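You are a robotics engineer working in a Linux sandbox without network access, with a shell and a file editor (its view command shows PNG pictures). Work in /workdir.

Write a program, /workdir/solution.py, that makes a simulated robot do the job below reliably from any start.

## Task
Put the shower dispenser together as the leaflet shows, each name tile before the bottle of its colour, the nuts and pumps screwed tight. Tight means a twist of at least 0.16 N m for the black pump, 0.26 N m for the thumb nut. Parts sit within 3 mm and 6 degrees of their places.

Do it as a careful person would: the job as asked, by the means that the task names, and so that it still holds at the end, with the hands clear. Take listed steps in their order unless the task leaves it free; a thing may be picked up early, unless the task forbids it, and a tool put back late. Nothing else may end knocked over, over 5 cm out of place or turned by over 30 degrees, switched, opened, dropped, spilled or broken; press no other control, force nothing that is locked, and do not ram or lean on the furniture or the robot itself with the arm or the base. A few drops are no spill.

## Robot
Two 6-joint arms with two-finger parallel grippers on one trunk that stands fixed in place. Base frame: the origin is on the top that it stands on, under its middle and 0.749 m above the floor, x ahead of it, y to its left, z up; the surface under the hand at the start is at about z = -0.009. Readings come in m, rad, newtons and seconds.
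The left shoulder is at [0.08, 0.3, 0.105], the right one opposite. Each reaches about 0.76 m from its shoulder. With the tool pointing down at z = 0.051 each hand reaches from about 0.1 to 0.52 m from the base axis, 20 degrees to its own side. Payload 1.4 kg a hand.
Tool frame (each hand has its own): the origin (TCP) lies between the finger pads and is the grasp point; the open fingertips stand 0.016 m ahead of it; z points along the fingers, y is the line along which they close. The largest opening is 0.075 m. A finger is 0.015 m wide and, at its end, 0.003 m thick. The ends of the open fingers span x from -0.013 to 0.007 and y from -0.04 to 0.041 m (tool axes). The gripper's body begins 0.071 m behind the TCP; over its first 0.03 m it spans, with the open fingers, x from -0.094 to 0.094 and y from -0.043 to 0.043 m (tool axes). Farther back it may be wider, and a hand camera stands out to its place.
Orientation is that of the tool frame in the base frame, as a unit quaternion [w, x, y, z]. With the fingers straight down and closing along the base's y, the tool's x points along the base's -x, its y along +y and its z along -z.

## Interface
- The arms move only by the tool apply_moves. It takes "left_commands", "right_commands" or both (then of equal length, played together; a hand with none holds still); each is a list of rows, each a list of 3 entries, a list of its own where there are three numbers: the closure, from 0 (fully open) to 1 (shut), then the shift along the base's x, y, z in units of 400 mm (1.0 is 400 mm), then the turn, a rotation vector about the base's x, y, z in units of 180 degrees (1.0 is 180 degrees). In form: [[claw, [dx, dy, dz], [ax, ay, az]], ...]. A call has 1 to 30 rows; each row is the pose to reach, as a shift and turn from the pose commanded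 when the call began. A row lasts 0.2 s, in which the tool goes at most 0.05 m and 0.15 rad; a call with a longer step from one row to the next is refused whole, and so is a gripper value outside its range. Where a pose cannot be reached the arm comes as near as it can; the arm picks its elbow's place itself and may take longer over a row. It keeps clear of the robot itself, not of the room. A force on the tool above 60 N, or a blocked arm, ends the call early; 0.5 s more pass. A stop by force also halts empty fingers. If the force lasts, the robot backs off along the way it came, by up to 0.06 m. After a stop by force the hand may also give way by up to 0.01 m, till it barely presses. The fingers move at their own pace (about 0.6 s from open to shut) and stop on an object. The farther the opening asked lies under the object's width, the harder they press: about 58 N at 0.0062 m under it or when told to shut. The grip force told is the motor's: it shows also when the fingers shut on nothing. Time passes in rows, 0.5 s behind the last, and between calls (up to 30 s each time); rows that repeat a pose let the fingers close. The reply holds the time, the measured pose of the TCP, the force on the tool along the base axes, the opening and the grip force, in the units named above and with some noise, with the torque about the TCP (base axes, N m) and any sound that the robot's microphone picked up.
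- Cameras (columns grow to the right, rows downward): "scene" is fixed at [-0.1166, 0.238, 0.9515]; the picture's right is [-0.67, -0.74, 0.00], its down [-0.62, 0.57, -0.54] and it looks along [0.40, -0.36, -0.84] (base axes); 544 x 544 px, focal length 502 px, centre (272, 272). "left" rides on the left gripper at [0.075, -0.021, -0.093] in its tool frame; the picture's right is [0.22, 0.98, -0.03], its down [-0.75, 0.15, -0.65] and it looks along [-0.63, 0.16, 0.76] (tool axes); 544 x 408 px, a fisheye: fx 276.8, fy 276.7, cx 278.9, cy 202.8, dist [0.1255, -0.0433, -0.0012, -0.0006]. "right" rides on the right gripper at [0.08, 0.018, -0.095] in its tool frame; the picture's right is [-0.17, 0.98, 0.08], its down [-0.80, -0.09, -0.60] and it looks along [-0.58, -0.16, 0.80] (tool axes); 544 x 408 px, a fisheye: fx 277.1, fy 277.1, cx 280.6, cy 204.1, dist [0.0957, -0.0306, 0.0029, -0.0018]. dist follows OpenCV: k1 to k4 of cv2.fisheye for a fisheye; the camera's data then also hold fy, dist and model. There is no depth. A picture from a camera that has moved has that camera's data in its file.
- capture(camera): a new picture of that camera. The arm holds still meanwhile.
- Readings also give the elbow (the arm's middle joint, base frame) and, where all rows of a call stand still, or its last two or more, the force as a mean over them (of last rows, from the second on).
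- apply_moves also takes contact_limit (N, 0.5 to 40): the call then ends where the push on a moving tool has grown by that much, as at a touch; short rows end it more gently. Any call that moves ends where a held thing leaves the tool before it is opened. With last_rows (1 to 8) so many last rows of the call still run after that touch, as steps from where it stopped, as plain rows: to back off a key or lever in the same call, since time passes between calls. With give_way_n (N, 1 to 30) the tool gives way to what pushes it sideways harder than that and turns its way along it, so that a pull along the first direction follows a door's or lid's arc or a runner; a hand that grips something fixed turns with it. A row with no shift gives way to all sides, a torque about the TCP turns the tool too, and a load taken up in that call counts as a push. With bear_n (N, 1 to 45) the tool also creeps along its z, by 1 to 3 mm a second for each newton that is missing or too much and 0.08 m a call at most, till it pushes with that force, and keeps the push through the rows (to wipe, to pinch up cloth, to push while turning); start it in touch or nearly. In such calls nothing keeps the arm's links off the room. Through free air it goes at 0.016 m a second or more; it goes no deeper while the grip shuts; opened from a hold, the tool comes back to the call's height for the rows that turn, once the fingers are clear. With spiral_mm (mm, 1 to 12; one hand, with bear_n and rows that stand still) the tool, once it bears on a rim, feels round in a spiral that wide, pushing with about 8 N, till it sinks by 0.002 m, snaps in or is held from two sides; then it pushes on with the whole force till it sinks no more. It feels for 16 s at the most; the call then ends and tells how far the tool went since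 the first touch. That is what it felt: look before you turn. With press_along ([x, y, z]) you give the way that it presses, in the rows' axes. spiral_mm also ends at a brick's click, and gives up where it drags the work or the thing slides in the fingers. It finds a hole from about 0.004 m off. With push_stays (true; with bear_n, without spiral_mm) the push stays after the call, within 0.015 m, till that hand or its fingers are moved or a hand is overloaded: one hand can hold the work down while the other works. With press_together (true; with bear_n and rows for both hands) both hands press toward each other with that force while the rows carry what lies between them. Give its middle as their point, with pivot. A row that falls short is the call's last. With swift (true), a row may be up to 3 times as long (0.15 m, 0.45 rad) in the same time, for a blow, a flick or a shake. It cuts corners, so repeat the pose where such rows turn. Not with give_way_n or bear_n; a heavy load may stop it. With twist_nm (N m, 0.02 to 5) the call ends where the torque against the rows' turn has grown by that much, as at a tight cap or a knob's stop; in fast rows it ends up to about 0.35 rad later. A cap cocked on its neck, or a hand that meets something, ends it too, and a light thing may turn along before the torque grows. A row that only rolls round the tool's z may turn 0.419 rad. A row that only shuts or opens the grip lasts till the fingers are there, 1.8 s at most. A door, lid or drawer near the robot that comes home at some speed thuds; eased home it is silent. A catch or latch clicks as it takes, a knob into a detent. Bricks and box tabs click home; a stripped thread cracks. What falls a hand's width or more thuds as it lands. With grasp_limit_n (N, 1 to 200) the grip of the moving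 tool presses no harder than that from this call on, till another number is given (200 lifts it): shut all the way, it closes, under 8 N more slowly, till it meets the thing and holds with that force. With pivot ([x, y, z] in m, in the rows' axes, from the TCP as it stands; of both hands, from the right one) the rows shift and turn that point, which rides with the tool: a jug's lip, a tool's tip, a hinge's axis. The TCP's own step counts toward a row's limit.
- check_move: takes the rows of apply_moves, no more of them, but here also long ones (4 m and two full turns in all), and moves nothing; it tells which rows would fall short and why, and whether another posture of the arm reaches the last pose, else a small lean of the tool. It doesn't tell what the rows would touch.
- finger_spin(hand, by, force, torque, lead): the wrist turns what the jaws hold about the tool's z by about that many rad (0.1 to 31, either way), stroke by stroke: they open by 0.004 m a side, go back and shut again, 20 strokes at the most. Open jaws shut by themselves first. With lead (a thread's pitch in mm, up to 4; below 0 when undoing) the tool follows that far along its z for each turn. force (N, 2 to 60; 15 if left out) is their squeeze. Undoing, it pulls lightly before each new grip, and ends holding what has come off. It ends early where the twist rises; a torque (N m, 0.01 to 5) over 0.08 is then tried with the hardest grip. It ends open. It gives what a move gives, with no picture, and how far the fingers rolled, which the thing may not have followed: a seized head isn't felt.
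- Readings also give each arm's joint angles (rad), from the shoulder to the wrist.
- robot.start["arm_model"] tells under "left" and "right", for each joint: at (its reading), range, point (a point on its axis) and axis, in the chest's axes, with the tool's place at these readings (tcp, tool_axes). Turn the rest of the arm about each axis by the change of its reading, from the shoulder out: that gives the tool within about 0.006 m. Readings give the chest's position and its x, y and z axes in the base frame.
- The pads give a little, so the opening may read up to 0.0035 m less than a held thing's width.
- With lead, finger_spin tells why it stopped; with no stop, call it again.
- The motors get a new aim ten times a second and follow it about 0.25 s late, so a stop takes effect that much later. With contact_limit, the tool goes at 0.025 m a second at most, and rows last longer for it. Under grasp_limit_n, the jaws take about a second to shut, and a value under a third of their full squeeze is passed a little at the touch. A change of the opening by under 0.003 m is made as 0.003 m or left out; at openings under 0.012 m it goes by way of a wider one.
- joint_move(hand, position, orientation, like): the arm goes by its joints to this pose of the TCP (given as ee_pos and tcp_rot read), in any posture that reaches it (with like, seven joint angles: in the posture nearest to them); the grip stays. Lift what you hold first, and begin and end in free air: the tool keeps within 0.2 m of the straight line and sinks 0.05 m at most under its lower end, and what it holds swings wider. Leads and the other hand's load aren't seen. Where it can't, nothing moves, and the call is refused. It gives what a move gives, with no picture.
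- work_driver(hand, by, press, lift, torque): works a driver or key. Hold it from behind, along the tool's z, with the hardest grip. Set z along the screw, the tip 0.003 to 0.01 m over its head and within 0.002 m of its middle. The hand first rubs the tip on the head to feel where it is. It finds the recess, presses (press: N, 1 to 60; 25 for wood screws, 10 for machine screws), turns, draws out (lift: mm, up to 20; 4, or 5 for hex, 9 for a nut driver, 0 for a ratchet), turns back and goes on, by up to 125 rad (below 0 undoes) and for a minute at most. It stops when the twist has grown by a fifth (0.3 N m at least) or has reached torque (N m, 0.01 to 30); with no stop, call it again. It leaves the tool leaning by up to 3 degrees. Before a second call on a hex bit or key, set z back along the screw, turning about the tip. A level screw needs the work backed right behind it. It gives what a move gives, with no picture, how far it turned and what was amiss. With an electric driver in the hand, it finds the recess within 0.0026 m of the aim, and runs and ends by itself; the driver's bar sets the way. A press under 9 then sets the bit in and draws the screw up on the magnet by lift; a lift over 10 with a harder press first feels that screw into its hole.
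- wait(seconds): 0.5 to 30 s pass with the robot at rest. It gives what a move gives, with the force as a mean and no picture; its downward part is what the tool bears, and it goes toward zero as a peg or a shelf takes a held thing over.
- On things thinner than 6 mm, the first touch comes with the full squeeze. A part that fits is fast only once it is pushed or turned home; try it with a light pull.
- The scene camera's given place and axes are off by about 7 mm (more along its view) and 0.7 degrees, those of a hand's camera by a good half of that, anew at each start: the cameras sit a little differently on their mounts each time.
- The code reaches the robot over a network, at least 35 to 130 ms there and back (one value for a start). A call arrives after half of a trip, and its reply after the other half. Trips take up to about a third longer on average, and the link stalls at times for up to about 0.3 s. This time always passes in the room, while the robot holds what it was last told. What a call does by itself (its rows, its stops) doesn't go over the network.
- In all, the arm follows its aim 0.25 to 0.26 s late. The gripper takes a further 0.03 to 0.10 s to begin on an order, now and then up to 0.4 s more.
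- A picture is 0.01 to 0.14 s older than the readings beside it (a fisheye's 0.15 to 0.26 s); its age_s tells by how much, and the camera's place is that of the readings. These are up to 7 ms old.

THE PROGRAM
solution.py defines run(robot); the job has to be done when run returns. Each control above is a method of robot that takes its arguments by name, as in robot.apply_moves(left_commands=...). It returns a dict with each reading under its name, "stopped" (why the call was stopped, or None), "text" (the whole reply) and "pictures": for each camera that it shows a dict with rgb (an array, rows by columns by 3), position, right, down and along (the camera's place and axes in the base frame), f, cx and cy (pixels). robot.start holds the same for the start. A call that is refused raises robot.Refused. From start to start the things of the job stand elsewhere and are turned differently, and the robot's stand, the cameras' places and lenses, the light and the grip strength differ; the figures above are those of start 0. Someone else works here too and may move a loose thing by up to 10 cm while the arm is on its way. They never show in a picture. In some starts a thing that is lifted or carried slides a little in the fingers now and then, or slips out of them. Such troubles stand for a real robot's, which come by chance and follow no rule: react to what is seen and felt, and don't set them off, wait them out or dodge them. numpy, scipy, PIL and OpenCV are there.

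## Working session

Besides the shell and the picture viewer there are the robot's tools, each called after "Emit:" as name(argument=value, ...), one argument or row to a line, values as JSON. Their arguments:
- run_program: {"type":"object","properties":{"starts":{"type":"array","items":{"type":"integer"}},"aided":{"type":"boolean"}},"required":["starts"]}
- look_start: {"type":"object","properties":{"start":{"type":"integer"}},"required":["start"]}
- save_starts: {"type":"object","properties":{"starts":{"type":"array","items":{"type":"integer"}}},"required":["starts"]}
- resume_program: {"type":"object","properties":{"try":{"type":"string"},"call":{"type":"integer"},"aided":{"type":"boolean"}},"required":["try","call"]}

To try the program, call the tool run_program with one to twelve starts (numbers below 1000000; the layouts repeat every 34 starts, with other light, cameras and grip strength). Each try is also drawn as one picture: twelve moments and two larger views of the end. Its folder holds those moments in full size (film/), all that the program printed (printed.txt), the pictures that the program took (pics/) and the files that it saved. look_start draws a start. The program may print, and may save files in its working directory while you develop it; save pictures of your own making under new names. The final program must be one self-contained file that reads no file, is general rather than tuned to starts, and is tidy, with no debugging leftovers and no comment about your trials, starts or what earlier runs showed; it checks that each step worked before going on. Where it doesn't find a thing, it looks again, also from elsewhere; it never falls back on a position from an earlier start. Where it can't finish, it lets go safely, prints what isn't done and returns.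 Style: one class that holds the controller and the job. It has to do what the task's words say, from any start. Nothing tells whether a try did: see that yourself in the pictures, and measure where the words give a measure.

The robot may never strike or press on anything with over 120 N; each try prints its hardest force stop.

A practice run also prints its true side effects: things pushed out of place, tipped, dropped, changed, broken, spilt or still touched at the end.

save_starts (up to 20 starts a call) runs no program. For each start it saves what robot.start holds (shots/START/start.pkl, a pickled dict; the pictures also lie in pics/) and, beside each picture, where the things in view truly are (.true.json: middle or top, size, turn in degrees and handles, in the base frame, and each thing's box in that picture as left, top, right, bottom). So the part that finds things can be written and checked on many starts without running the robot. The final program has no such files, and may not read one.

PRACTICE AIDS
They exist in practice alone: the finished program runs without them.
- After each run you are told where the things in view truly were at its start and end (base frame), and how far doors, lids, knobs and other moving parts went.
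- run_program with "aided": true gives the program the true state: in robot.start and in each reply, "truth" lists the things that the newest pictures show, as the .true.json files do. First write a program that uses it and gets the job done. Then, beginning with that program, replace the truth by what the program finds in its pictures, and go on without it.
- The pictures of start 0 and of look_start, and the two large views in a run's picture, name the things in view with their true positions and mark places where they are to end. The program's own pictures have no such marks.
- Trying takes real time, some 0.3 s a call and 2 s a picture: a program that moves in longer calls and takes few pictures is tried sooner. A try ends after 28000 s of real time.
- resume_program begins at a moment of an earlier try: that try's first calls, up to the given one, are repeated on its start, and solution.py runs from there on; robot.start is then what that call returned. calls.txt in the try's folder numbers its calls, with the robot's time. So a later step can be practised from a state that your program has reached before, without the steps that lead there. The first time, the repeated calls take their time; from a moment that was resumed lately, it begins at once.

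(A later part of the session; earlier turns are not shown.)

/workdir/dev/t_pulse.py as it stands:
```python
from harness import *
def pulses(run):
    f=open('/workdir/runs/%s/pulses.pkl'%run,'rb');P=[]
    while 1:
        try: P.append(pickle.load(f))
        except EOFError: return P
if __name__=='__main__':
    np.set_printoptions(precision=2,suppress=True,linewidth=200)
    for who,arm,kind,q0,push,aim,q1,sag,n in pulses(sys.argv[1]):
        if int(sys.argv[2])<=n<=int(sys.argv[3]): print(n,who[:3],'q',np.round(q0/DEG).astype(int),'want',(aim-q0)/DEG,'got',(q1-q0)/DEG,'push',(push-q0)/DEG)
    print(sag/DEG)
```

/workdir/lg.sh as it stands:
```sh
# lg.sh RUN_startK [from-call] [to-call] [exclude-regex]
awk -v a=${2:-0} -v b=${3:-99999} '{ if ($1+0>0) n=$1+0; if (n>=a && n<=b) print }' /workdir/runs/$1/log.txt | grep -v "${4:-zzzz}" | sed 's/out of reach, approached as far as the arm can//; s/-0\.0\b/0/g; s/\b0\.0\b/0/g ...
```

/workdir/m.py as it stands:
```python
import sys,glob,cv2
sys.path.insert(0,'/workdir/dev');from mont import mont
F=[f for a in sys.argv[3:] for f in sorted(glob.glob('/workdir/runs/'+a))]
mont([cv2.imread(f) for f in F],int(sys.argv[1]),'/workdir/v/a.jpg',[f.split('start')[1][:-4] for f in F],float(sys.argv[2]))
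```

```bash
cd /workdir/dev && grep -c REFUSED ../runs/037_start*/log.txt; grep -n "joint_move" ../runs/037_start16/calls.txt | cut -c1-80; cat > t_bias.py <<'EOF'
from t_pulse import *
np.set_printoptions(precision=2,suppress=True,linewidth=200)
# per block of calls: estimate the offset of the command from pulses that moved: (push-got) for + and - moves
for run in sys.argv[1:]:
  P=pulses(run)
  for name in('left','right'):
    print(run,name)
    Q=[p for p in P if p[1]==name and p[0] in('settle','glide')]
    for a in range(0,2400,120):
        B=[p for p in Q if a<=p[8]<a+120]
        if len(B)<12: continue
        lead=np.array([(p[4]-p[6]) for p in B])/DEG;got=np.array([(p[6]-p[3]) for p in B])/DEG;want=np.array([(p[4]-p[3]) for p in B])/DEG
        up=np.array([np.median(lead[(got[:,k]>.1)&(want[:,k]>.3),k]) if ((got[:,k]>.1)&(want[:,k]>.3)).any() else np.nan for k in range(6)]);dn=np.array([np.median(lead[(got[:,k]<-.1)&(want[:,k]<-.3),k]) if ((got[:,k]<-.1)&(want[:,k]<-.3)).any() else np.nan for k in range(6)])
        print('  %4d n%3d'%(a,len(B)),'bias',(up+dn)/2,'band',(up-dn)/2)
EOF
python t_bias.py 037_start16 037_start33
```

```text
../runs/037_start1/log.txt:0
../runs/037_start16/log.txt:0
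../runs/037_start33/log.txt:0
../runs/037_start4/log.txt:0
332:332 671.4 s joint_move
561:561 1170.7 s joint_move
572:572 1186.4 s joint_move
708:708 1480.2 s joint_move
734:734 1522.6 s joint_move
1003:1003 2027.0 s joint_move
1044:1044 2113.3 s joint_move
1058:1058 2137.6 s joint_move
037_start16 left
   120 n 64 bias [ 0.11 -0.19 -0.13 -0.12  0.02  0.13] band [0.62 1.27 1.08 1.47 1.02 1.02]
   240 n 47 bias [ 0.05  0.01 -0.05  0.   -0.13 -0.05] band [0.54 1.01 0.96 1.5  1.21 0.99]
   360 n 27 bias [-0.08 -0.04 -0.14 -0.13 -0.04 -0.16] band [0.43 1.01 1.19 1.6  1.27 0.89]
   600 n 18 bias [  nan  0.29   nan   nan  0.21 -0.26] band [ nan 1.13  nan  nan 1.18 1.05]
   960 n 13 bias [-0.06 -0.03   nan   nan -0.22  0.04] band [0.88 0.95  nan  nan 1.33 1.03]
  1080 n 85 bias [-0.36  0.97 -0.41 -0.35 -0.21 -0.43] band [1.97 0.84 1.24 1.98 0.69 0.98]
  1200 n 83 bias [  nan  0.99 -0.4  -0.16  0.34 -0.2 ] band [ nan 0.82 1.19 1.63 1.23 1.08]
  1320 n 87 bias [  nan  1.   -0.31 -0.69  0.39 -0.18] band [ nan 0.85 1.12 1.86 1.22 1.04]
  1440 n 68 bias [ 0.86  0.61 -0.14 -0.53  0.28 -0.11] band [0.92 0.77 1.19 1.76 1.2  0.99]
  1560 n 51 bias [ 0.17  0.58  0.15 -1.42 -0.34 -0.11] band [1.39 1.   1.09 1.82 0.86 1.12]
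037_start16 right
   480 n 32 bias [  nan  0.1  -1.21  0.84 -0.02 -0.25] band [ nan 1.98 1.53 1.44 1.14 0.85]
   600 n 24 bias [ 0.16 -0.07 -0.04  0.25 -0.21  0.02] band [0.39 1.61 0.93 1.75 1.14 0.84]
   720 n 56 bias [ 0.05 -0.06 -0.09  0.14 -0.32 -0.03] band [0.64 1.66 1.2  1.48 1.08 0.77]
   840 n 53 bias [ 0.14 -0.42  0.06  0.31 -0.63  0.18] band [0.53 2.12 1.16 1.82 1.47 0.94]
   960 n 17 bias [-0.12   nan -0.11 -0.02 -0.05 -0.01] band [0.57  nan 1.2  1.36 1.11 0.8 ]
  1560 n 17 bias [  nan -0.15  0.13 -0.07  0.1   0.  ] band [ nan 1.54 1.   1.26 1.07 0.77]
037_start33 left
   120 n 23 bias [-0.01 -0.17 -0.22  0.01  0.01 -0.01] band [0.56 1.31 1.3  1.63 1.02 0.91]
   240 n 24 bias [-0.14  0.08 -0.74  0.03 -0.08 -0.19] band [0.63 1.52 1.57 1.56 0.89 0.98]
   360 n 23 bias [  nan -0.25 -0.27 -0.1   0.03 -0.11] band [ nan 1.24 1.14 1.38 0.85 0.93]
   480 n 12 bias [-0.03 -0.27   nan  0.01  0.02 -0.04] band [0.67 1.41  nan 1.53 0.99 0.87]
   720 n 20 bias [-0.13 -0.14 -0.32 -0.04 -0.16 -0.21] band [0.61 1.11 1.23 1.31 0.94 0.93]
   840 n 21 bias [ 0.05 -0.3  -0.03 -0.12  0.03 -0.03] band [0.5  1.71 0.99 1.58 1.03 0.99]
   960 n 50 bias [-0.22  0.46  0.04 -0.76  1.07  0.37] band [1.36 1.31 1.07 1.57 1.04 0.99]
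  1080 n 83 bias [ 0.47  0.46 -0.   -0.71  1.1   0.35] band [0.61 1.3  1.37 1.64 1.   0.94]
  1200 n 88 bias [ 0.48  0.41 -0.   -0.77  1.16  0.39] band [0.65 1.39 1.44 1.67 1.07 1.  ]
  1320 n 68 bias [ 0.39  0.57 -0.03 -0.77  1.04  0.2 ] band [0.6  1.2  1.27 1.59 1.   0.96]
  1440 n 85 bias [ 0.36  0.62 -0.06 -0.71  1.11  0.17] band [0.59 1.24 1.41 1.59 1.07 0.93]
  1560 n 78 bias [ 0.31  0.45 -0.15 -0.67  1.09  0.24] band [0.67 1.31 1.35 1.64 1.08 0.92]
  1680 n 87 bias [ 0.41  0.42  0.   -0.71  1.09  0.35] band [0.71 1.42 1.3  1.42 1.05 0.89]
  1800 n 84 bias [ 0.41  0.27 -0.04 -0.68  1.09  0.3 ] band [0.65 1.42 1.44 1.6  1.02 0.88]
  1920 n 69 bias [ 0.09  0.32 -0.59 -0.4   0.94  0.38] band [0.96 1.46 0.86 1.44 1.14 0.9 ]
  2040 n 58 bias [ 0.27  0.81 -0.14 -0.56  0.82 -0.1 ] band [0.58 1.1  1.23 1.55 1.03 0.9 ]
037_start33 right
   240 n 15 bias [ 0.07 -0.18 -0.25 -0.17   nan  0.05] band [0.47 1.14 1.42 1.35  nan 0.82]
   360 n 18 bias [-0.23 -0.02 -0.19 -0.18 -0.16   nan] band [0.7  1.05 1.29 1.34 0.99  nan]
   480 n 17 bias [-0.84  0.46 -0.35 -0.16 -0.46 -0.89] band [1.29 0.78 1.41 1.74 1.46 1.74]
   600 n 56 bias [-0.07  1.81 -3.51  2.29  0.67  0.17] band [ 0.63  1.66  1.15  1.35  1.12 -0.16]
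   720 n 32 bias [-0.31  1.29 -2.91  1.77 -0.26 -0.71] band [0.73 1.21 0.9  0.93 1.03 0.73]
   840 n 20 bias [-0.15 -0.08   nan  0.74  0.49 -0.43] band [0.62 0.94  nan 0.49 1.28 0.59]
```

View /workdir/v/a.jpg

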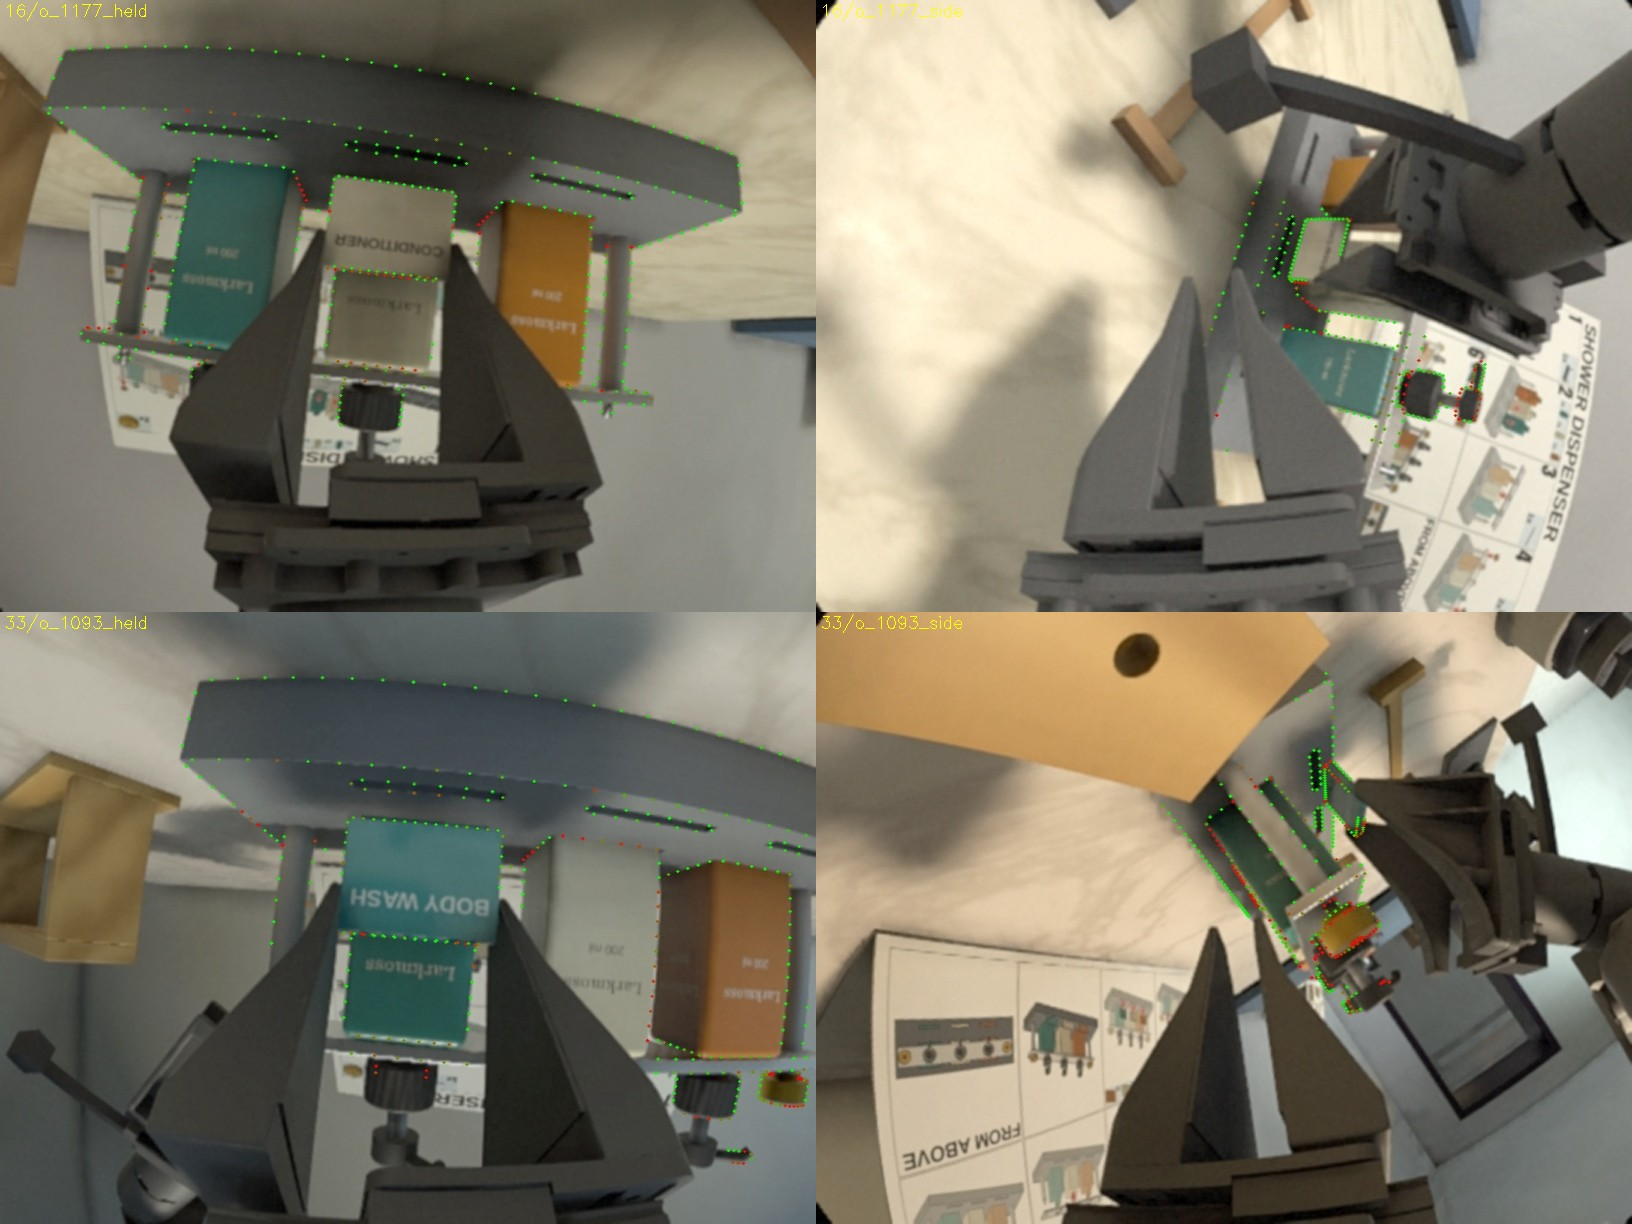

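```bash
cd /workdir && grep "joint_move" runs/037_start33/calls.txt | tr '\n' ';'; echo; ./lg.sh 037_start33 540 600 "stand\|width" | cut -c1-130; sed -n 560,590p runs/037_start33/calls.txt | cut -c1-200 | tr '\n' ';'; ls runs/037_start33 | grep -v "^o_\|^ck_"; ls runs/030_start*/; cat runs/030_start*/printed.txt | head -40 | cut -c1-250
```

```text
349 759.0 s joint_move;351 760.8 s joint_move;353 762.5 s joint_move;355 764.2 s joint_move;357 766.0 s joint_move;359 767.7 s joint_move;571 1242.2 s joint_move;581 1256.6 s joint_move;810 1720.2 s joint_move;819 1733.3 s joint_move;899 1890.6 s joint_move;964 2044.9 s joint_move;976 2061.7 s joint_move;
540 t1169 settle 0 [0.1 0.6 -1.9 | 0.6 0.1 0] -> [0.1 0.6 -1.9 | 0.6 0.1 0]
544 t1179 stroke pump 1.35  black pump (5 6) foot 43 yaw 141 tilt 0
544 t1179 take pump left cost 6.9 lean -60 w32 [0.339 0.034 0.13 ] angle 96
547 t1187 settle 0 [0.8 -0.8 0.9 | 0.1 -0.2 -0.3] -> [0.8 -0.8 0.9 | 0.1 -0.2 -0.3]
549 t1191 settle 1 [-1.1 0.7 -2.6 | 0.3 0.4 -0.1] -> [-0.3 -0.4 0.3 | 0 -1.2 0.2]
553 t1201 stroke pump 1.61  black pump (5 -5) foot 42 yaw 46 tilt 0
553 t1201 take pump right cost 8.6 lean -60 w32 [0.339 0.034 0.128] angle 72
557 t1212 settle 0 [-1.8 1.0 1.5 | 0.6 -0.2 0.1] -> [-1.8 1.0 1.5 | 0.6 -0.2 0.1]
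559 t1216 settle 1 [-2.5 0.7 0.5 | 0.3 -0.1 0.3] -> [0.3 -0.1 0.6 | 0.1 -0.6 -0.5]
563 t1224 stroke pump 1.80  black pump (-4 -7) foot 41 yaw -25 tilt 0
563 t1224 take pump left cost 7.3 lean -36 w32 [0.339 0.034 0.129] angle 96
567 t1236 settle 0 [-1.5 0.4 2.0 | -0.1 -0.2 -0.2] -> [-1.5 0.4 2.0 | -0.1 -0.2 -0.2]
568 t1239 settle 0 [-0.7 0.8 1.5 | -0.1 -0.3 -0.1] -> [-0.7 0.8 1.5 | -0.1 -0.3 -0.1]
573 t1246 stroke pump 1.81 RESISTED black pump (-4 -7) foot 41 yaw -28 tilt 0
573 t1246 take pump left cost 7.4 lean -36 w32 [0.34  0.034 0.129] angle 96
576 t1249 settle 0 [-1.0 0.6 0.7 | -0.4 0.1 -0.1] -> [-1.0 0.6 0.7 | -0.4 0.1 -0.1]
578 t1253 settle 1 [-1.2 0.3 0.8 | -0.1 0.1 0.1] -> [-0.5 -0.6 0.8 | 0 -0.3 0.1]
583 t1260 stroke pump 1.83 RESISTED black pump (-3 -7) foot 41 yaw -31 tilt 0
587 t1270 SEATED black pump (-3 -7) foot 41 yaw -31 tilt 0 want foot 41
587 t1270 TIGHT pump 1.83
587 t1270 TAKE pump right cost 5.4 lean 72 w32 [ 0.144 -0.147  0.016] 
591 t1285 refit1 pump 0.63 [-0.1 -0.2 -0.9 | 0 0 0] true off 4 tilt 90/90
591 t1285 settle 0 [-1.7 -0.3 3.8 | 0.2 -1.1 -0.4] -> [-1.7 -0.3 3.8 | 0.2 -1.1 -0.4]
560 1217.2 s apply_moves;561 1220.7 s apply_moves;562 1221.8 s apply_moves;563 1224.2 s apply_moves;564 1225.7 s apply_moves;565 1231.5 s apply_moves;566 1236.3 s apply_moves;567 1236.4 s capture;568 1238.9 s apply_moves;569 1240.1 s apply_moves;570 1241.3 s apply_moves;571 1242.2 s joint_move;572 1243.2 s apply_moves;573 1245.5 s apply_moves;574 1247.0 s apply_moves;575 1248.6 s apply_moves;576 1248.8 s capture;577 1251.3 s apply_moves;578 1252.9 s apply_moves;579 1254.5 s apply_moves;580 1255.8 s apply_moves;581 1256.6 s joint_move;582 1257.7 s apply_moves;583 1260.1 s apply_moves;584 1263.9 s apply_moves;585 1264.0 s capture;586 1269.8 s apply_moves;587 1270.0 s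 capture;588 1276.0 s apply_moves;589 1281.4 s apply_moves;590 1285.3 s apply_moves;calls.txt
film
film.png
log.txt
pics
printed.txt
pulses.pkl
solution.py
runs/030_start1/:
calls.txt
d.pkl
film
film.png
pics
printed.txt
solution.py

runs/030_start11/:
calls.txt
d.pkl
film
film.png
pics
printed.txt
solution.py

runs/030_start9/:
calls.txt
d.pkl
film
film.png
pics
printed.txt
solution.py
every row is in reach
left hand would fall short: row 28 (row 28: the arm would meet the robot's body; short by 0.003 m and 0.0 rad; no clear posture reaches the last pose from here; it does with the tool turned by [-0.087, -0.14, -0.209] rad about the base axes)
base [-0.057  0.344  0.286  0.     0.103  0.172]
base [-0.115  0.172  0.286 -0.057  0.103 -0.   ]
clock: 94.8
desync [-0.057 -0.401  3.953 -9.511  0.103 -0.   ]
jm 0.9000000000000057 [0. 0. 0. 0. 0. 0.] clock: 101.0
left_ee_pos: [0.4274, 0.2255, 0.2422]
left_tcp_rot: [0.292, 0.096, 0.951, -0.03]
left_contact_force: [0.7, -0.1, 0.7]
left_ft_torque: [-0
after jm [ 0.172  0.172  0.286 -0.172 -0.012  0.115]
clock: 107.3
desync [-0.115 -0.802  4.354 -9.167 -0.184 -0.115]
jm 0.7999999999999972 [ 0.     0.     0.     0.     0.057 -0.057] clock: 113.5
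left_ee_pos: [0.4245, 0.2258, 0.242]
left_tcp_rot: [0.289, 0.095, 0.952, -0.029]
left_contact_force: [-0.1, 0.3, 0.4]
left_ft_torque: [0.
after jm [-0.115  0.057  0.458  0.115 -0.012 -0.172]
None
after twist [array([ 0.172,  0.172,  0.   ,  0.344, -0.012, -0.   ]), array([ 0.057,  0.172,  0.172, -0.057,  0.126,  0.   ])]
None
after twist [array([ 0.057, -0.057,  0.172,  0.344,  0.103, -0.   ]), array([0.115, 0.172, 0.286, 0.   , 0.012, 0.   ])]
stopped in row 3 (left hand): the force on the tool changed by as much as was asked; the commanded pose now lies on the row's line, as far along as the tool got
after touch [array([-0.057, -0.401,  1.261, -1.261, -0.126, -0.115]), array([0.229, 0.286, 0.573, 0.   , 0.126, 0.115])]
stopped in row 2 (left hand): the force on the tool changed by as much as was asked; the commanded pose now lies on the row's line, as far along as the tool got
after touch [array([ 0.057, -0.344,  1.203, -1.089,  0.218,  0.115]), array([ 0.057,  0.172,  1.261, -0.401,  0.126,  0.115])]
every row is in reach
left hand would fall short: row 29, 30 (row 29: the arm would meet the robot's body; short by 0.006 m and 0.017 rad; no clear posture reaches the last pose from here; it does with the tool turned by [0.087, 0.244, -0.035] rad about the base axes)
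base [ 0.057  0.057  0.172 -0.057  0.103  0.115]
base [ 0.172  0.172  0.286 -0.057  0.103 -0.   ]
clock: 66.9
desync [ 0.057 -0.745  3.953 -9.397  0.218  0.115]
jm 0.7999999999999972 [0.    0.115 0.    0.    0.057 0.   ] clock: 73.0
left_ee_pos: [0.4268, 0.2254, 0.2436]
left_tcp_rot: [0.292, 0.096, 0.951, -0.031]
left_contact_force: [0.3, 0.7, -0.5]
left_ft_torque: [0.
after jm [-0.057  0.286  0.286 -0.172  0.103 -0.   ]
```

```bash
cd /workdir && for s in 16 33 1 4; do echo $s; grep "take pump\|RESISTED" runs/037_start$s/log.txt | grep -B1 RESISTED | grep take | cut -c1-32 | tr '\n' ';'; echo; done; cd dev; python t_bias.py 037_start1 037_start4 | cut -c1-62
```

```text
16
544 t1141 take pump right cost 7;563 t1174 take pump right cost 7;696 t1453 take pump left cost 6.;710 t1484 take pump right cost 6;1034 t2094 take pump right cost ;1046 t2117 take pump right cost ;
33
563 t1224 take pump left cost 7.;573 t1246 take pump left cost 7.;800 t1697 take pump left cost 6.;812 t1724 take pump left cost 12;956 t2027 take pump right cost 6;966 t2048 take pump right cost 6;
1
585 t1271 take pump left cost 7.;595 t1293 take pump right cost 8;
4
775 t1389 take pump left cost 6.;787 t1414 take pump right cost 1;932 t1712 take pump left cost 6.;947 t1743 take pump right cost 6;1128 t2088 take pump left cost 6;1140 t2115 take pump left cost 2;
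037_start1 left
   120 n 17 bias [  nan -0.19 -0.08 -0.19   nan  0.07] band [ 
   240 n 15 bias [  nan -0.37 -0.17 -0.1   0.03 -0.03] band [ 
   360 n 33 bias [ 0.12 -0.12 -0.35 -0.02  0.09 -0.04] band [0
   480 n 24 bias [ 0.09 -0.37 -0.28 -0.12 -0.08 -0.02] band [0
   600 n 49 bias [ 0.07 -0.57  1.05 -2.03 -0.16  1.04] band [0
   720 n 78 bias [ 0.12 -0.88   nan -2.03 -0.02  1.13] band [0
   840 n 78 bias [ 0.31 -0.93  1.4  -2.12 -0.09  1.15] band [0
   960 n 85 bias [ 0.14 -0.98   nan -2.14 -0.12  1.1 ] band [0
  1200 n 13 bias [ 0.04  0.71 -0.99  0.2   0.14  0.13] band [0
  1320 n 16 bias [-0.13  0.65 -0.41 -0.08   nan  0.38] band [0
037_start1 right
   120 n 32 bias [  nan  0.09 -0.12 -0.09 -0.05  0.09] band [ 
   240 n 21 bias [  nan -0.29 -0.13 -0.06  0.03  0.11] band [ 
   360 n 15 bias [  nan  0.86 -0.29  0.08 -0.69  0.38] band [ 
   600 n 14 bias [  nan  0.45  0.04 -0.24 -0.2  -0.09] band [ 
037_start4 left
   120 n 61 bias [ 0.16  0.06 -0.08 -0.2  -0.02  0.02] band [0
   240 n 46 bias [-0.01 -0.09 -0.19  0.02 -0.08 -0.  ] band [0
   360 n 34 bias [ 0.05 -0.26  0.02 -0.2  -0.04 -0.08] band [0
   720 n 36 bias [  nan -0.27 -0.74 -0.08 -0.06  0.05] band [ 
   840 n 30 bias [ 0.02  0.22 -0.37  0.05 -0.14 -0.14] band [0
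   960 n 45 bias [ 0.09  0.31 -0.29  0.25 -0.38 -0.08] band [0
  1080 n 35 bias [ 0.16 -0.19 -0.09  0.08  0.03 -0.1 ] band [1
  1200 n 35 bias [-0.03 -0.12  0.01 -0.33 -0.15 -0.2 ] band [0
037_start4 right
   480 n 71 bias [ 0.17 -0.89 -0.13 -0.75 -0.04  0.51] band [0
   600 n 63 bias [-0.05 -0.49 -0.13 -0.31 -0.15  0.03] band [0
   720 n 13 bias [  nan   nan -1.81  1.99 -0.46 -0.59] band [ 
   840 n 16 bias [  nan  0.79 -1.04  0.82 -0.19 -0.56] band [ 
```

```bash
cd /workdir
python m.py 2 0.9 '037_start16/o_0370*' '037_start4/o_05[0-3]*held*' ; ./lg.sh 037_start4 495 712 "stand\|width\|held" | cut -c1-125 | head -64
```

```text
496 t967 OVER kin 98.2 [-2.3 2.1 98.5 | -1.9 -1.8 -0.4] black pump (-7 -2) foot 137 yaw -75 tilt 2
496 t967 settle 0 [-0.6 0.1 -3.2 | -2.4 2.4 -0.4] -> [-0.6 0.1 -3.2 | -2.4 2.4 -0.4]
502 t975 OVER kin 80.7 [-5.8 2.9 79.9 | -1.8 -1.2 -0.4] black pump (-11 -1) foot 119 yaw -75 tilt 2
502 t975 PECK pump mouth 93.4 2 True
513 t994 OVER kin 20.6 [-1.0 0.5 22.5 | 0.8 0.7 -0.4] black pump (-8 -3) foot 61 yaw -75 tilt 1
515 t997 settle 2 [0.8 1.1 10.1 | 0.2 -0.7 -0.4] -> [0.2 0.5 -0.3 | -0.8 0.1 -0.5]
519 t1001 OVER kin 6.4 [0.4 0.6 6.6 | 0 -0.6 -0.7] black pump (-7 -2) foot 46 yaw -75 tilt 0
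522 t1003 OVER kin 9.8 [0.6 0.4 7.2 | 0 -1.1 -0.6] black pump (-6 -2) foot 47 yaw -75 tilt 0
531 t1016 settle 9 [0 -0.9 -5.2 | -1.5 0.3 -0.6] -> [-0.6 -0.5 -5.2 | -1.1 0.3 -1.2]
535 t1020 OVER kin 5.6 [1.0 0.5 6.6 | -0.4 -0.6 -1.4] black pump (-7 -1) foot 46 yaw -76 tilt 1
538 t1022 OVER kin 7.4 [1.1 0.2 6.9 | 0.2 -1.0 0] black pump (-6 -2) foot 47 yaw -75 tilt 0
547 t1034 settle 9 [1.2 -0.9 -5.5 | -1.4 0 0] -> [0.3 -1.2 -5.1 | -0.7 0.8 -0.5]
551 t1038 OVER kin 6.1 [1.1 0.9 6.2 | -0.7 -0.3 -0.8] black pump (-6 -1) foot 46 yaw -75 tilt 1
554 t1040 OVER kin 7.1 [0.9 0.6 6.8 | -0.5 -1.2 -0.2] black pump (-6 -2) foot 47 yaw -75 tilt 0
563 t1052 settle 9 [-0.2 0 -5.6 | -1.5 0.7 -0.2] -> [1.4 -1.8 -3.8 | -0.7 1.2 -1.2]
567 t1056 OVER kin 5.7 [1.6 0.4 6.6 | -1.0 -0.4 -1.2] black pump (-6 -1) foot 46 yaw -76 tilt 1
570 t1058 OVER kin 7.3 [1.3 -0.1 6.6 | -0.2 -1.2 0.2] black pump (-6 -2) foot 46 yaw -74 tilt 1
579 t1071 settle 9 [0.1 -2.4 -5.8 | -1.6 0.5 0.2] -> [-1.7 -0.6 -4.8 | -1.3 0.4 0.4]
583 t1075 OVER kin 5.4 [1.0 0.5 6.8 | 0.1 -0.5 0.1] black pump (-7 -2) foot 46 yaw -75 tilt 1
586 t1077 OVER kin 8.8 [0.9 0.6 7.3 | -0.4 -1.3 -0.1] black pump (-6 -2) foot 47 yaw -75 tilt 0
595 t1090 settle 9 [1.6 0.4 -5.1 | -1.7 0.7 -0.1] -> [0.4 -0.9 -2.7 | -0.9 1.6 -0.7]
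599 t1094 OVER kin 5.7 [1.6 0.5 6.4 | -1.2 -0.6 -1.0] black pump (-5 -1) foot 46 yaw -75 tilt 1
602 t1095 OVER kin 7.5 [1.3 0 6.7 | -0.5 -1.2 0] black pump (-6 -2) foot 46 yaw -74 tilt 1
611 t1108 settle 9 [-1.5 -1.5 -5.7 | -1.5 0.8 0] -> [-2.4 -1.2 -3.2 | -1.5 -0.1 -0.9]
615 t1112 OVER kin 6.0 [1.3 -0.4 6.6 | 0.3 -0.8 -0.5] black pump (-7 -3) foot 46 yaw -75 tilt 1
618 t1114 OVER kin 7.5 [1.1 0.1 6.6 | -0.3 -1.5 -0.2] black pump (-6 -3) foot 47 yaw -75 tilt 0
627 t1126 settle 9 [1.7 -1.8 -5.8 | -1.9 0.6 -0.2] -> [0.2 -1.5 -2.0 | -0.8 1.7 0.3]
631 t1130 OVER kin 4.3 [1.5 0.9 6.3 | -1.2 -0.6 -0.2] black pump (-6 -1) foot 46 yaw -75 tilt 1
632 t1132 PECK pump mouth 8.5 16 False
632 t1132 RETRY pump
637 t1139 OVER kin 104.6 [-1.1 -1.8 97.3 | 2.5 3.0 2.3] black pump (-8 -3) foot 142 yaw -74 tilt 4
642 t1146 settle 5 [2.5 5.7 -2.6 | 2.1 -2.5 2.3] -> [-0.2 -0.8 -2.2 | 1.1 -2.1 2.5]
644 t1146 OVER kin 97.9 [3.6 -3.5 97.9 | 2.3 2.1 2.8] black pump (-3 -4) foot 143 yaw -74 tilt 3
644 t1146 settle 0 [0.1 0 -3.7 | 1.1 -2.1 2.7] -> [0.1 0 -3.7 | 1.1 -2.1 2.7]
649 t1152 OVER kin 84.7 [1.4 -2.7 85.0 | 2.0 1.7 3.2] black pump (-5 -3) foot 130 yaw -74 tilt 3
649 t1152 PECK pump mouth 93.4 2 True
658 t1172 RETRY pump
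663 t1179 OVER kin 113.6 [0.1 -0.3 113.4 | 0.7 1.9 0] black pump (-6 -0) foot 159 yaw -77 tilt 2
664 t1181 settle 1 [1.1 2.9 13.3 | 1.2 -0.5 -0.1] -> [0.1 0 2.7 | -0.3 0.1 -0.1]
666 t1181 OVER kin 102.9 [0.7 -0.2 103.1 | 0.2 0.3 0.1] black pump (-5 -1) foot 149 yaw -77 tilt 0
666 t1181 settle 0 [0.3 0.2 1.4 | -0.5 0.1 0.1] -> [0.3 0.2 1.4 | -0.5 0.1 0.1]
671 t1187 OVER kin 82.4 [-3.7 0.3 82.5 | 0.2 -0.5 0.6] black pump (-8 0) foot 127 yaw -77 tilt 1
671 t1187 PECK pump mouth 93.4 2 True
682 t1206 OVER kin 19.5 [0.9 1.9 19.3 | -0.4 0.6 0.5] black pump (-6 -0) foot 65 yaw -78 tilt 0
691 t1218 settle 9 [1.9 -0.8 6.9 | 0.2 0.5 0.5] -> [-0.1 -0.4 -1.1 | 0.4 1.7 -0.1]
696 t1224 OVER kin 5.3 [-0.1 0.5 5.1 | -1.9 0.7 0.2] black pump (-7 -2) foot 51 yaw -79 tilt 2
699 t1226 OVER kin 16.6 [-1.8 -0.4 16.4 | -0.6 0.4 0.1] black pump (-9 -3) foot 62 yaw -79 tilt 0
703 t1232 settle 4 [-0.6 1.6 4.0 | 0 0.7 0.1] -> [0.4 -0.1 -1.9 | 0 1.3 -1.1]
709 t1240 OVER kin -0.2 [-0.2 0.6 -0.6 | -1.4 0.6 -1.1] black pump (-8 -1) foot 46 yaw -80 tilt 1
709 t1240 PECK pump mouth 8.5 4 True
```

View /workdir/v/a.jpg

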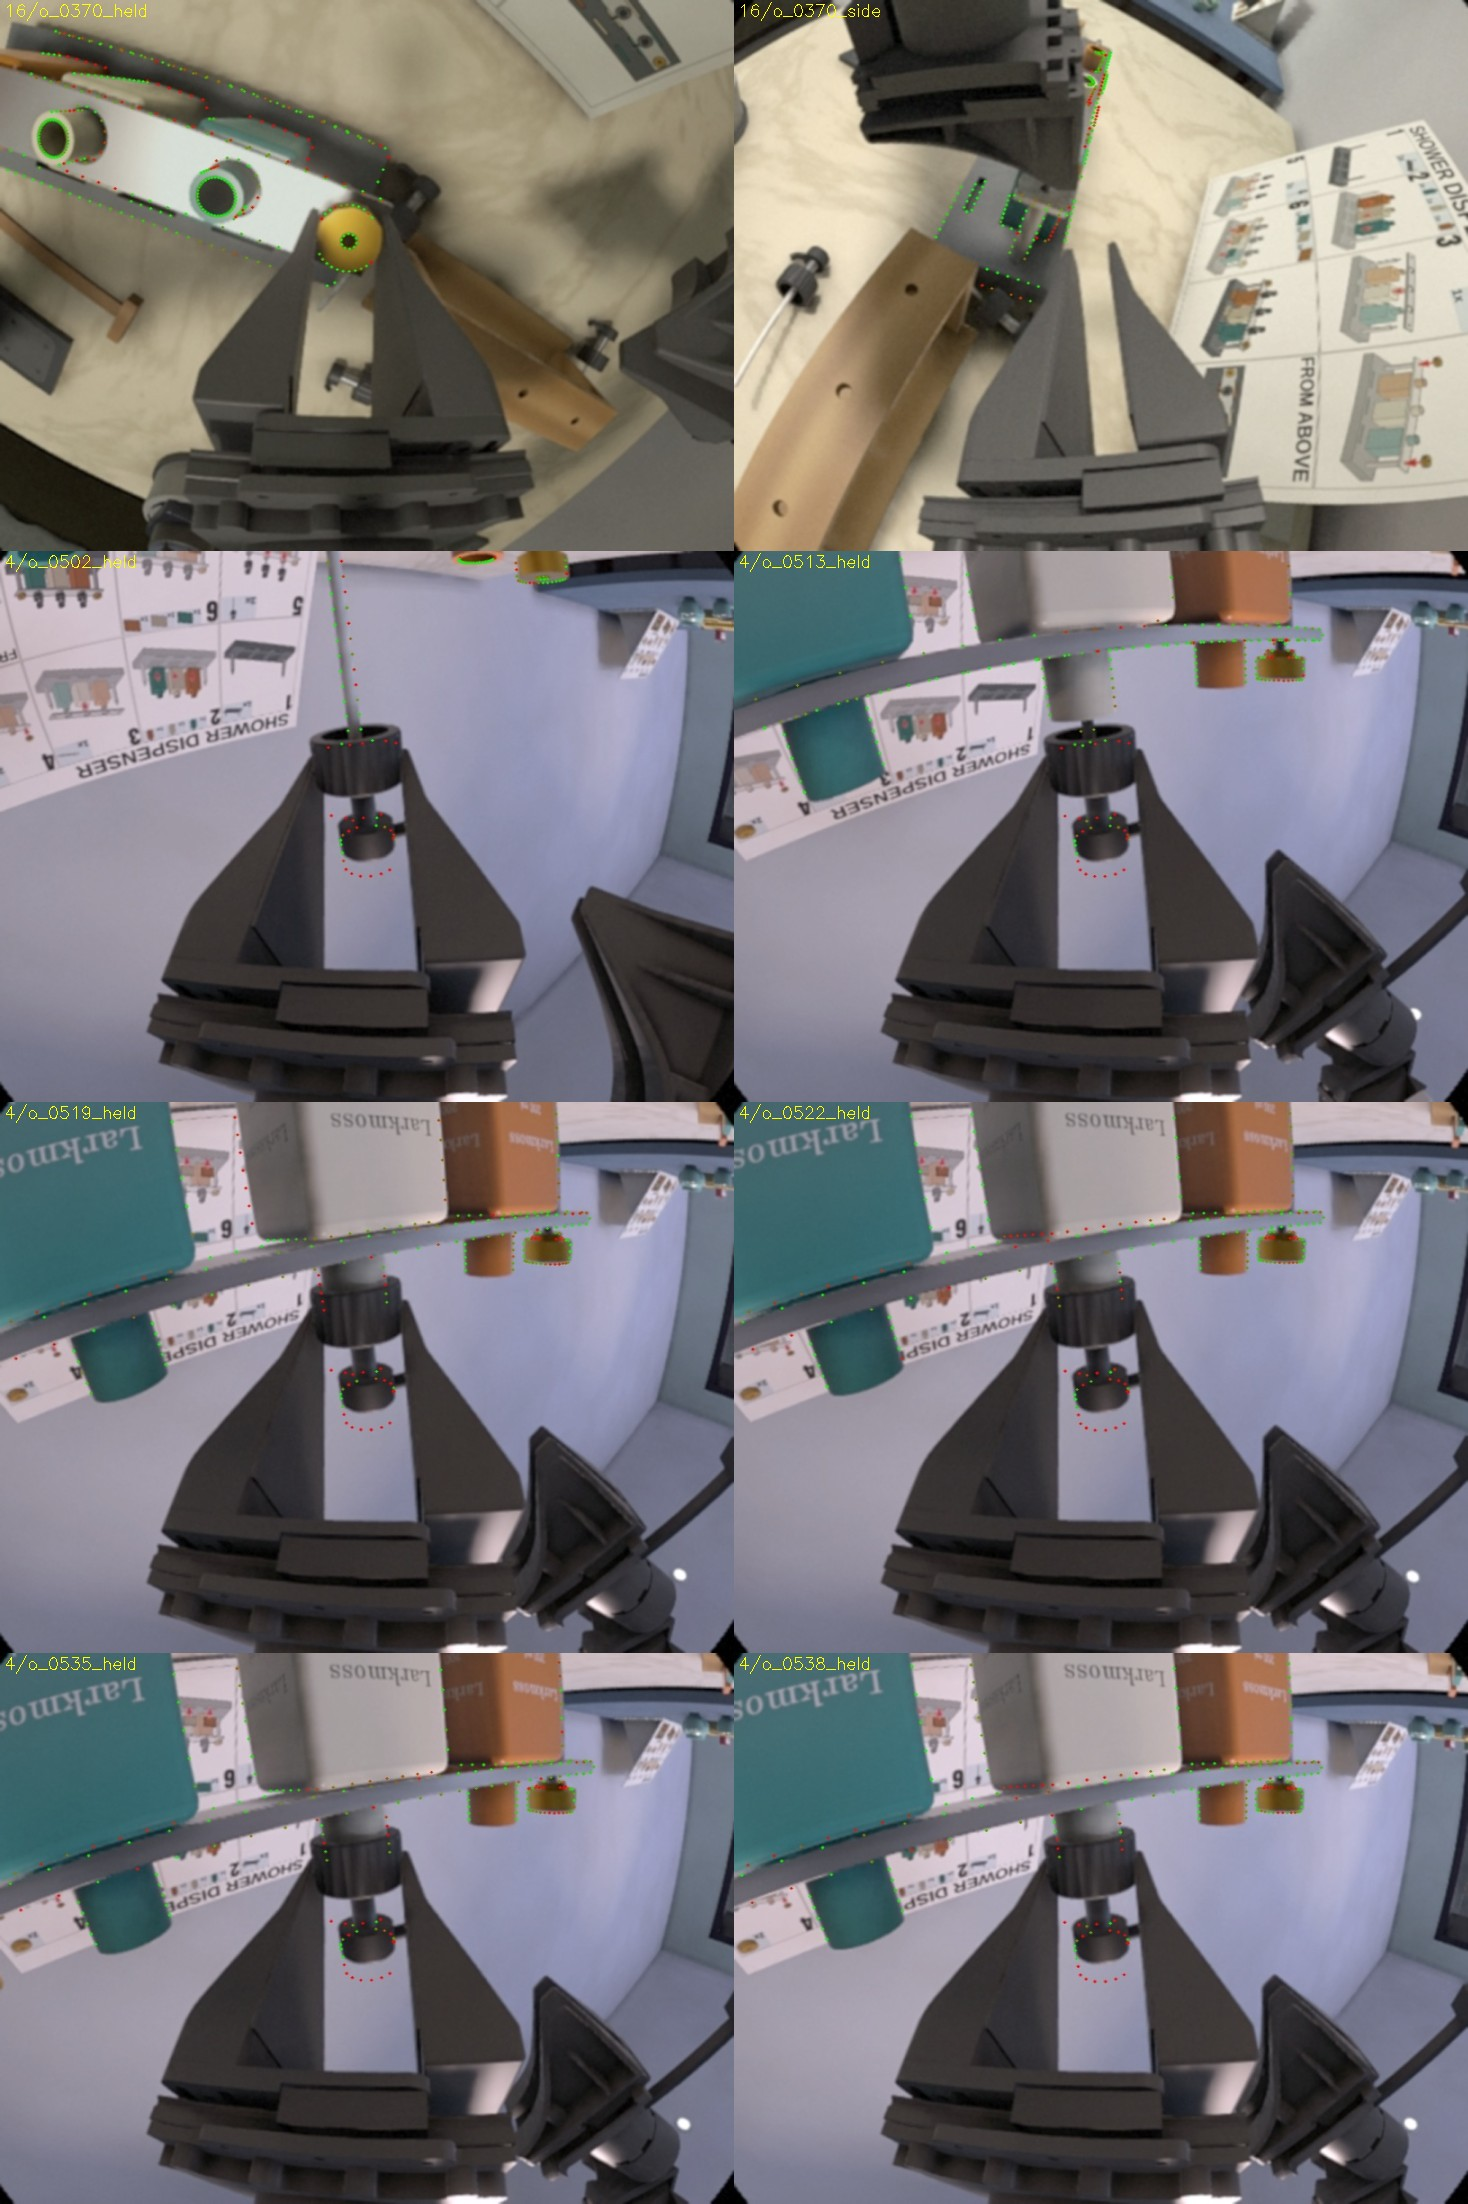

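```bash
cd /workdir && ./lg.sh 037_start4 460 520 "stand\|settle" | cut -c1-125 | head -24; grep -h "held" runs/037_start*/log.txt | awk '{a=$5;gsub(/\[/,"",a); if (a*a+$7*$7>9) print}' | head -30; python m.py 2 0.9 '037_start4/o_048*' '037_start4/o_049[0-4]*'
```

```text
460 t891 stroke nut 0.66  thumb nut (0 0) foot 126 yaw 273 tilt 0
466 t902 refit3 pump 0.55 [0.5 -0.8 -1.5 | -0.5 0.1 0] true off 5 tilt 90/91
466 t902 refit3 pump 0.56 [0.3 -0.1 0 | -0.3 0.5 0.3] true off 4 tilt 90/91
472 t916 refit3 pump 0.63 [0.3 -1.6 0 | -0.1 -2.4 -0.7] true off 6 tilt 101/101
472 t916 refit3 pump 0.62 [-0.1 0.1 0.1 | 0.2 -0.2 0] true off 6 tilt 101/101
479 t933 refit3 pump 0.48 [-0.5 0.1 -0.3 | -1.5 -0.5 0.2] true off 4 tilt 90/90
479 t933 refit3 pump 0.50 [0.2 0 0 | 0.7 1.1 -0.1] true off 4 tilt 90/90
479 t933 TAKE pump right cost 4.0 lean -70 w31 [0.222 0.023 0.015] 
483 t946 refit1 pump 0.64 [0 1.1 0.3 | 0 0 -0.1] true off 5 tilt 90/91
487 t952 width 29.8 of 31.0
493 t965 held 0.39 [-0.3 0.8 1.0 | -0.3 2.0 0.3]
493 t965 OVER kin 107.2 [-1.4 -0.4 107.0 | -1.5 -0.7 0.1] black pump (-7 -4) foot 147 yaw -75 tilt 2
496 t967 held 0.40 [-0.3 0 0.2 | 0 0.4 0.1]
496 t967 OVER kin 98.2 [-2.3 2.1 98.5 | -1.9 -1.8 -0.4] black pump (-7 -2) foot 137 yaw -75 tilt 2
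502 t975 held 0.37 [-0.1 -0.1 0.3 | 0.1 0 0.1]
502 t975 OVER kin 80.7 [-5.8 2.9 79.9 | -1.8 -1.2 -0.4] black pump (-11 -1) foot 119 yaw -75 tilt 2
502 t975 PECK pump mouth 93.4 2 True
513 t994 held 0.30 [-0.2 -0.4 0.1 | 0.2 -0.2 -0.5]
513 t994 OVER kin 20.6 [-1.0 0.5 22.5 | 0.8 0.7 -0.4] black pump (-8 -3) foot 61 yaw -75 tilt 1
519 t1001 held 0.28 [-0.7 -0.1 -0.7 | 0.1 0.5 -0.1]
519 t1001 OVER kin 6.4 [0.4 0.6 6.6 | 0 -0.6 -0.7] black pump (-7 -2) foot 46 yaw -75 tilt 0
504 t1080 held 0.64 [-3.8 0.3 1.8 | -0.2 -1.8 1.0]
176 t415 held 0.55 [-2.9 0.5 -1.6 | 0.0 -2.3 0.0]
1348 t2574 held 0.72 [3.7 -0.6 2.3 | 1.2 1.4 -0.2]
182 t399 held 0.69 [-1.9 0.5 2.8 | 0.0 -1.1 0.0]
245 t498 held 0.59 [-4.0 1.2 -0.5 | 0.0 -2.2 -0.0]
252 t510 held 0.66 [2.8 -0.9 3.9 | 0.8 3.1 0.4]
637 t1139 held 0.52 [7.1 1.1 2.1 | -2.4 -4.9 0.4]
837 t1512 held 0.72 [-3.7 1.1 -0.8 | -0.2 0.2 0.1]
```

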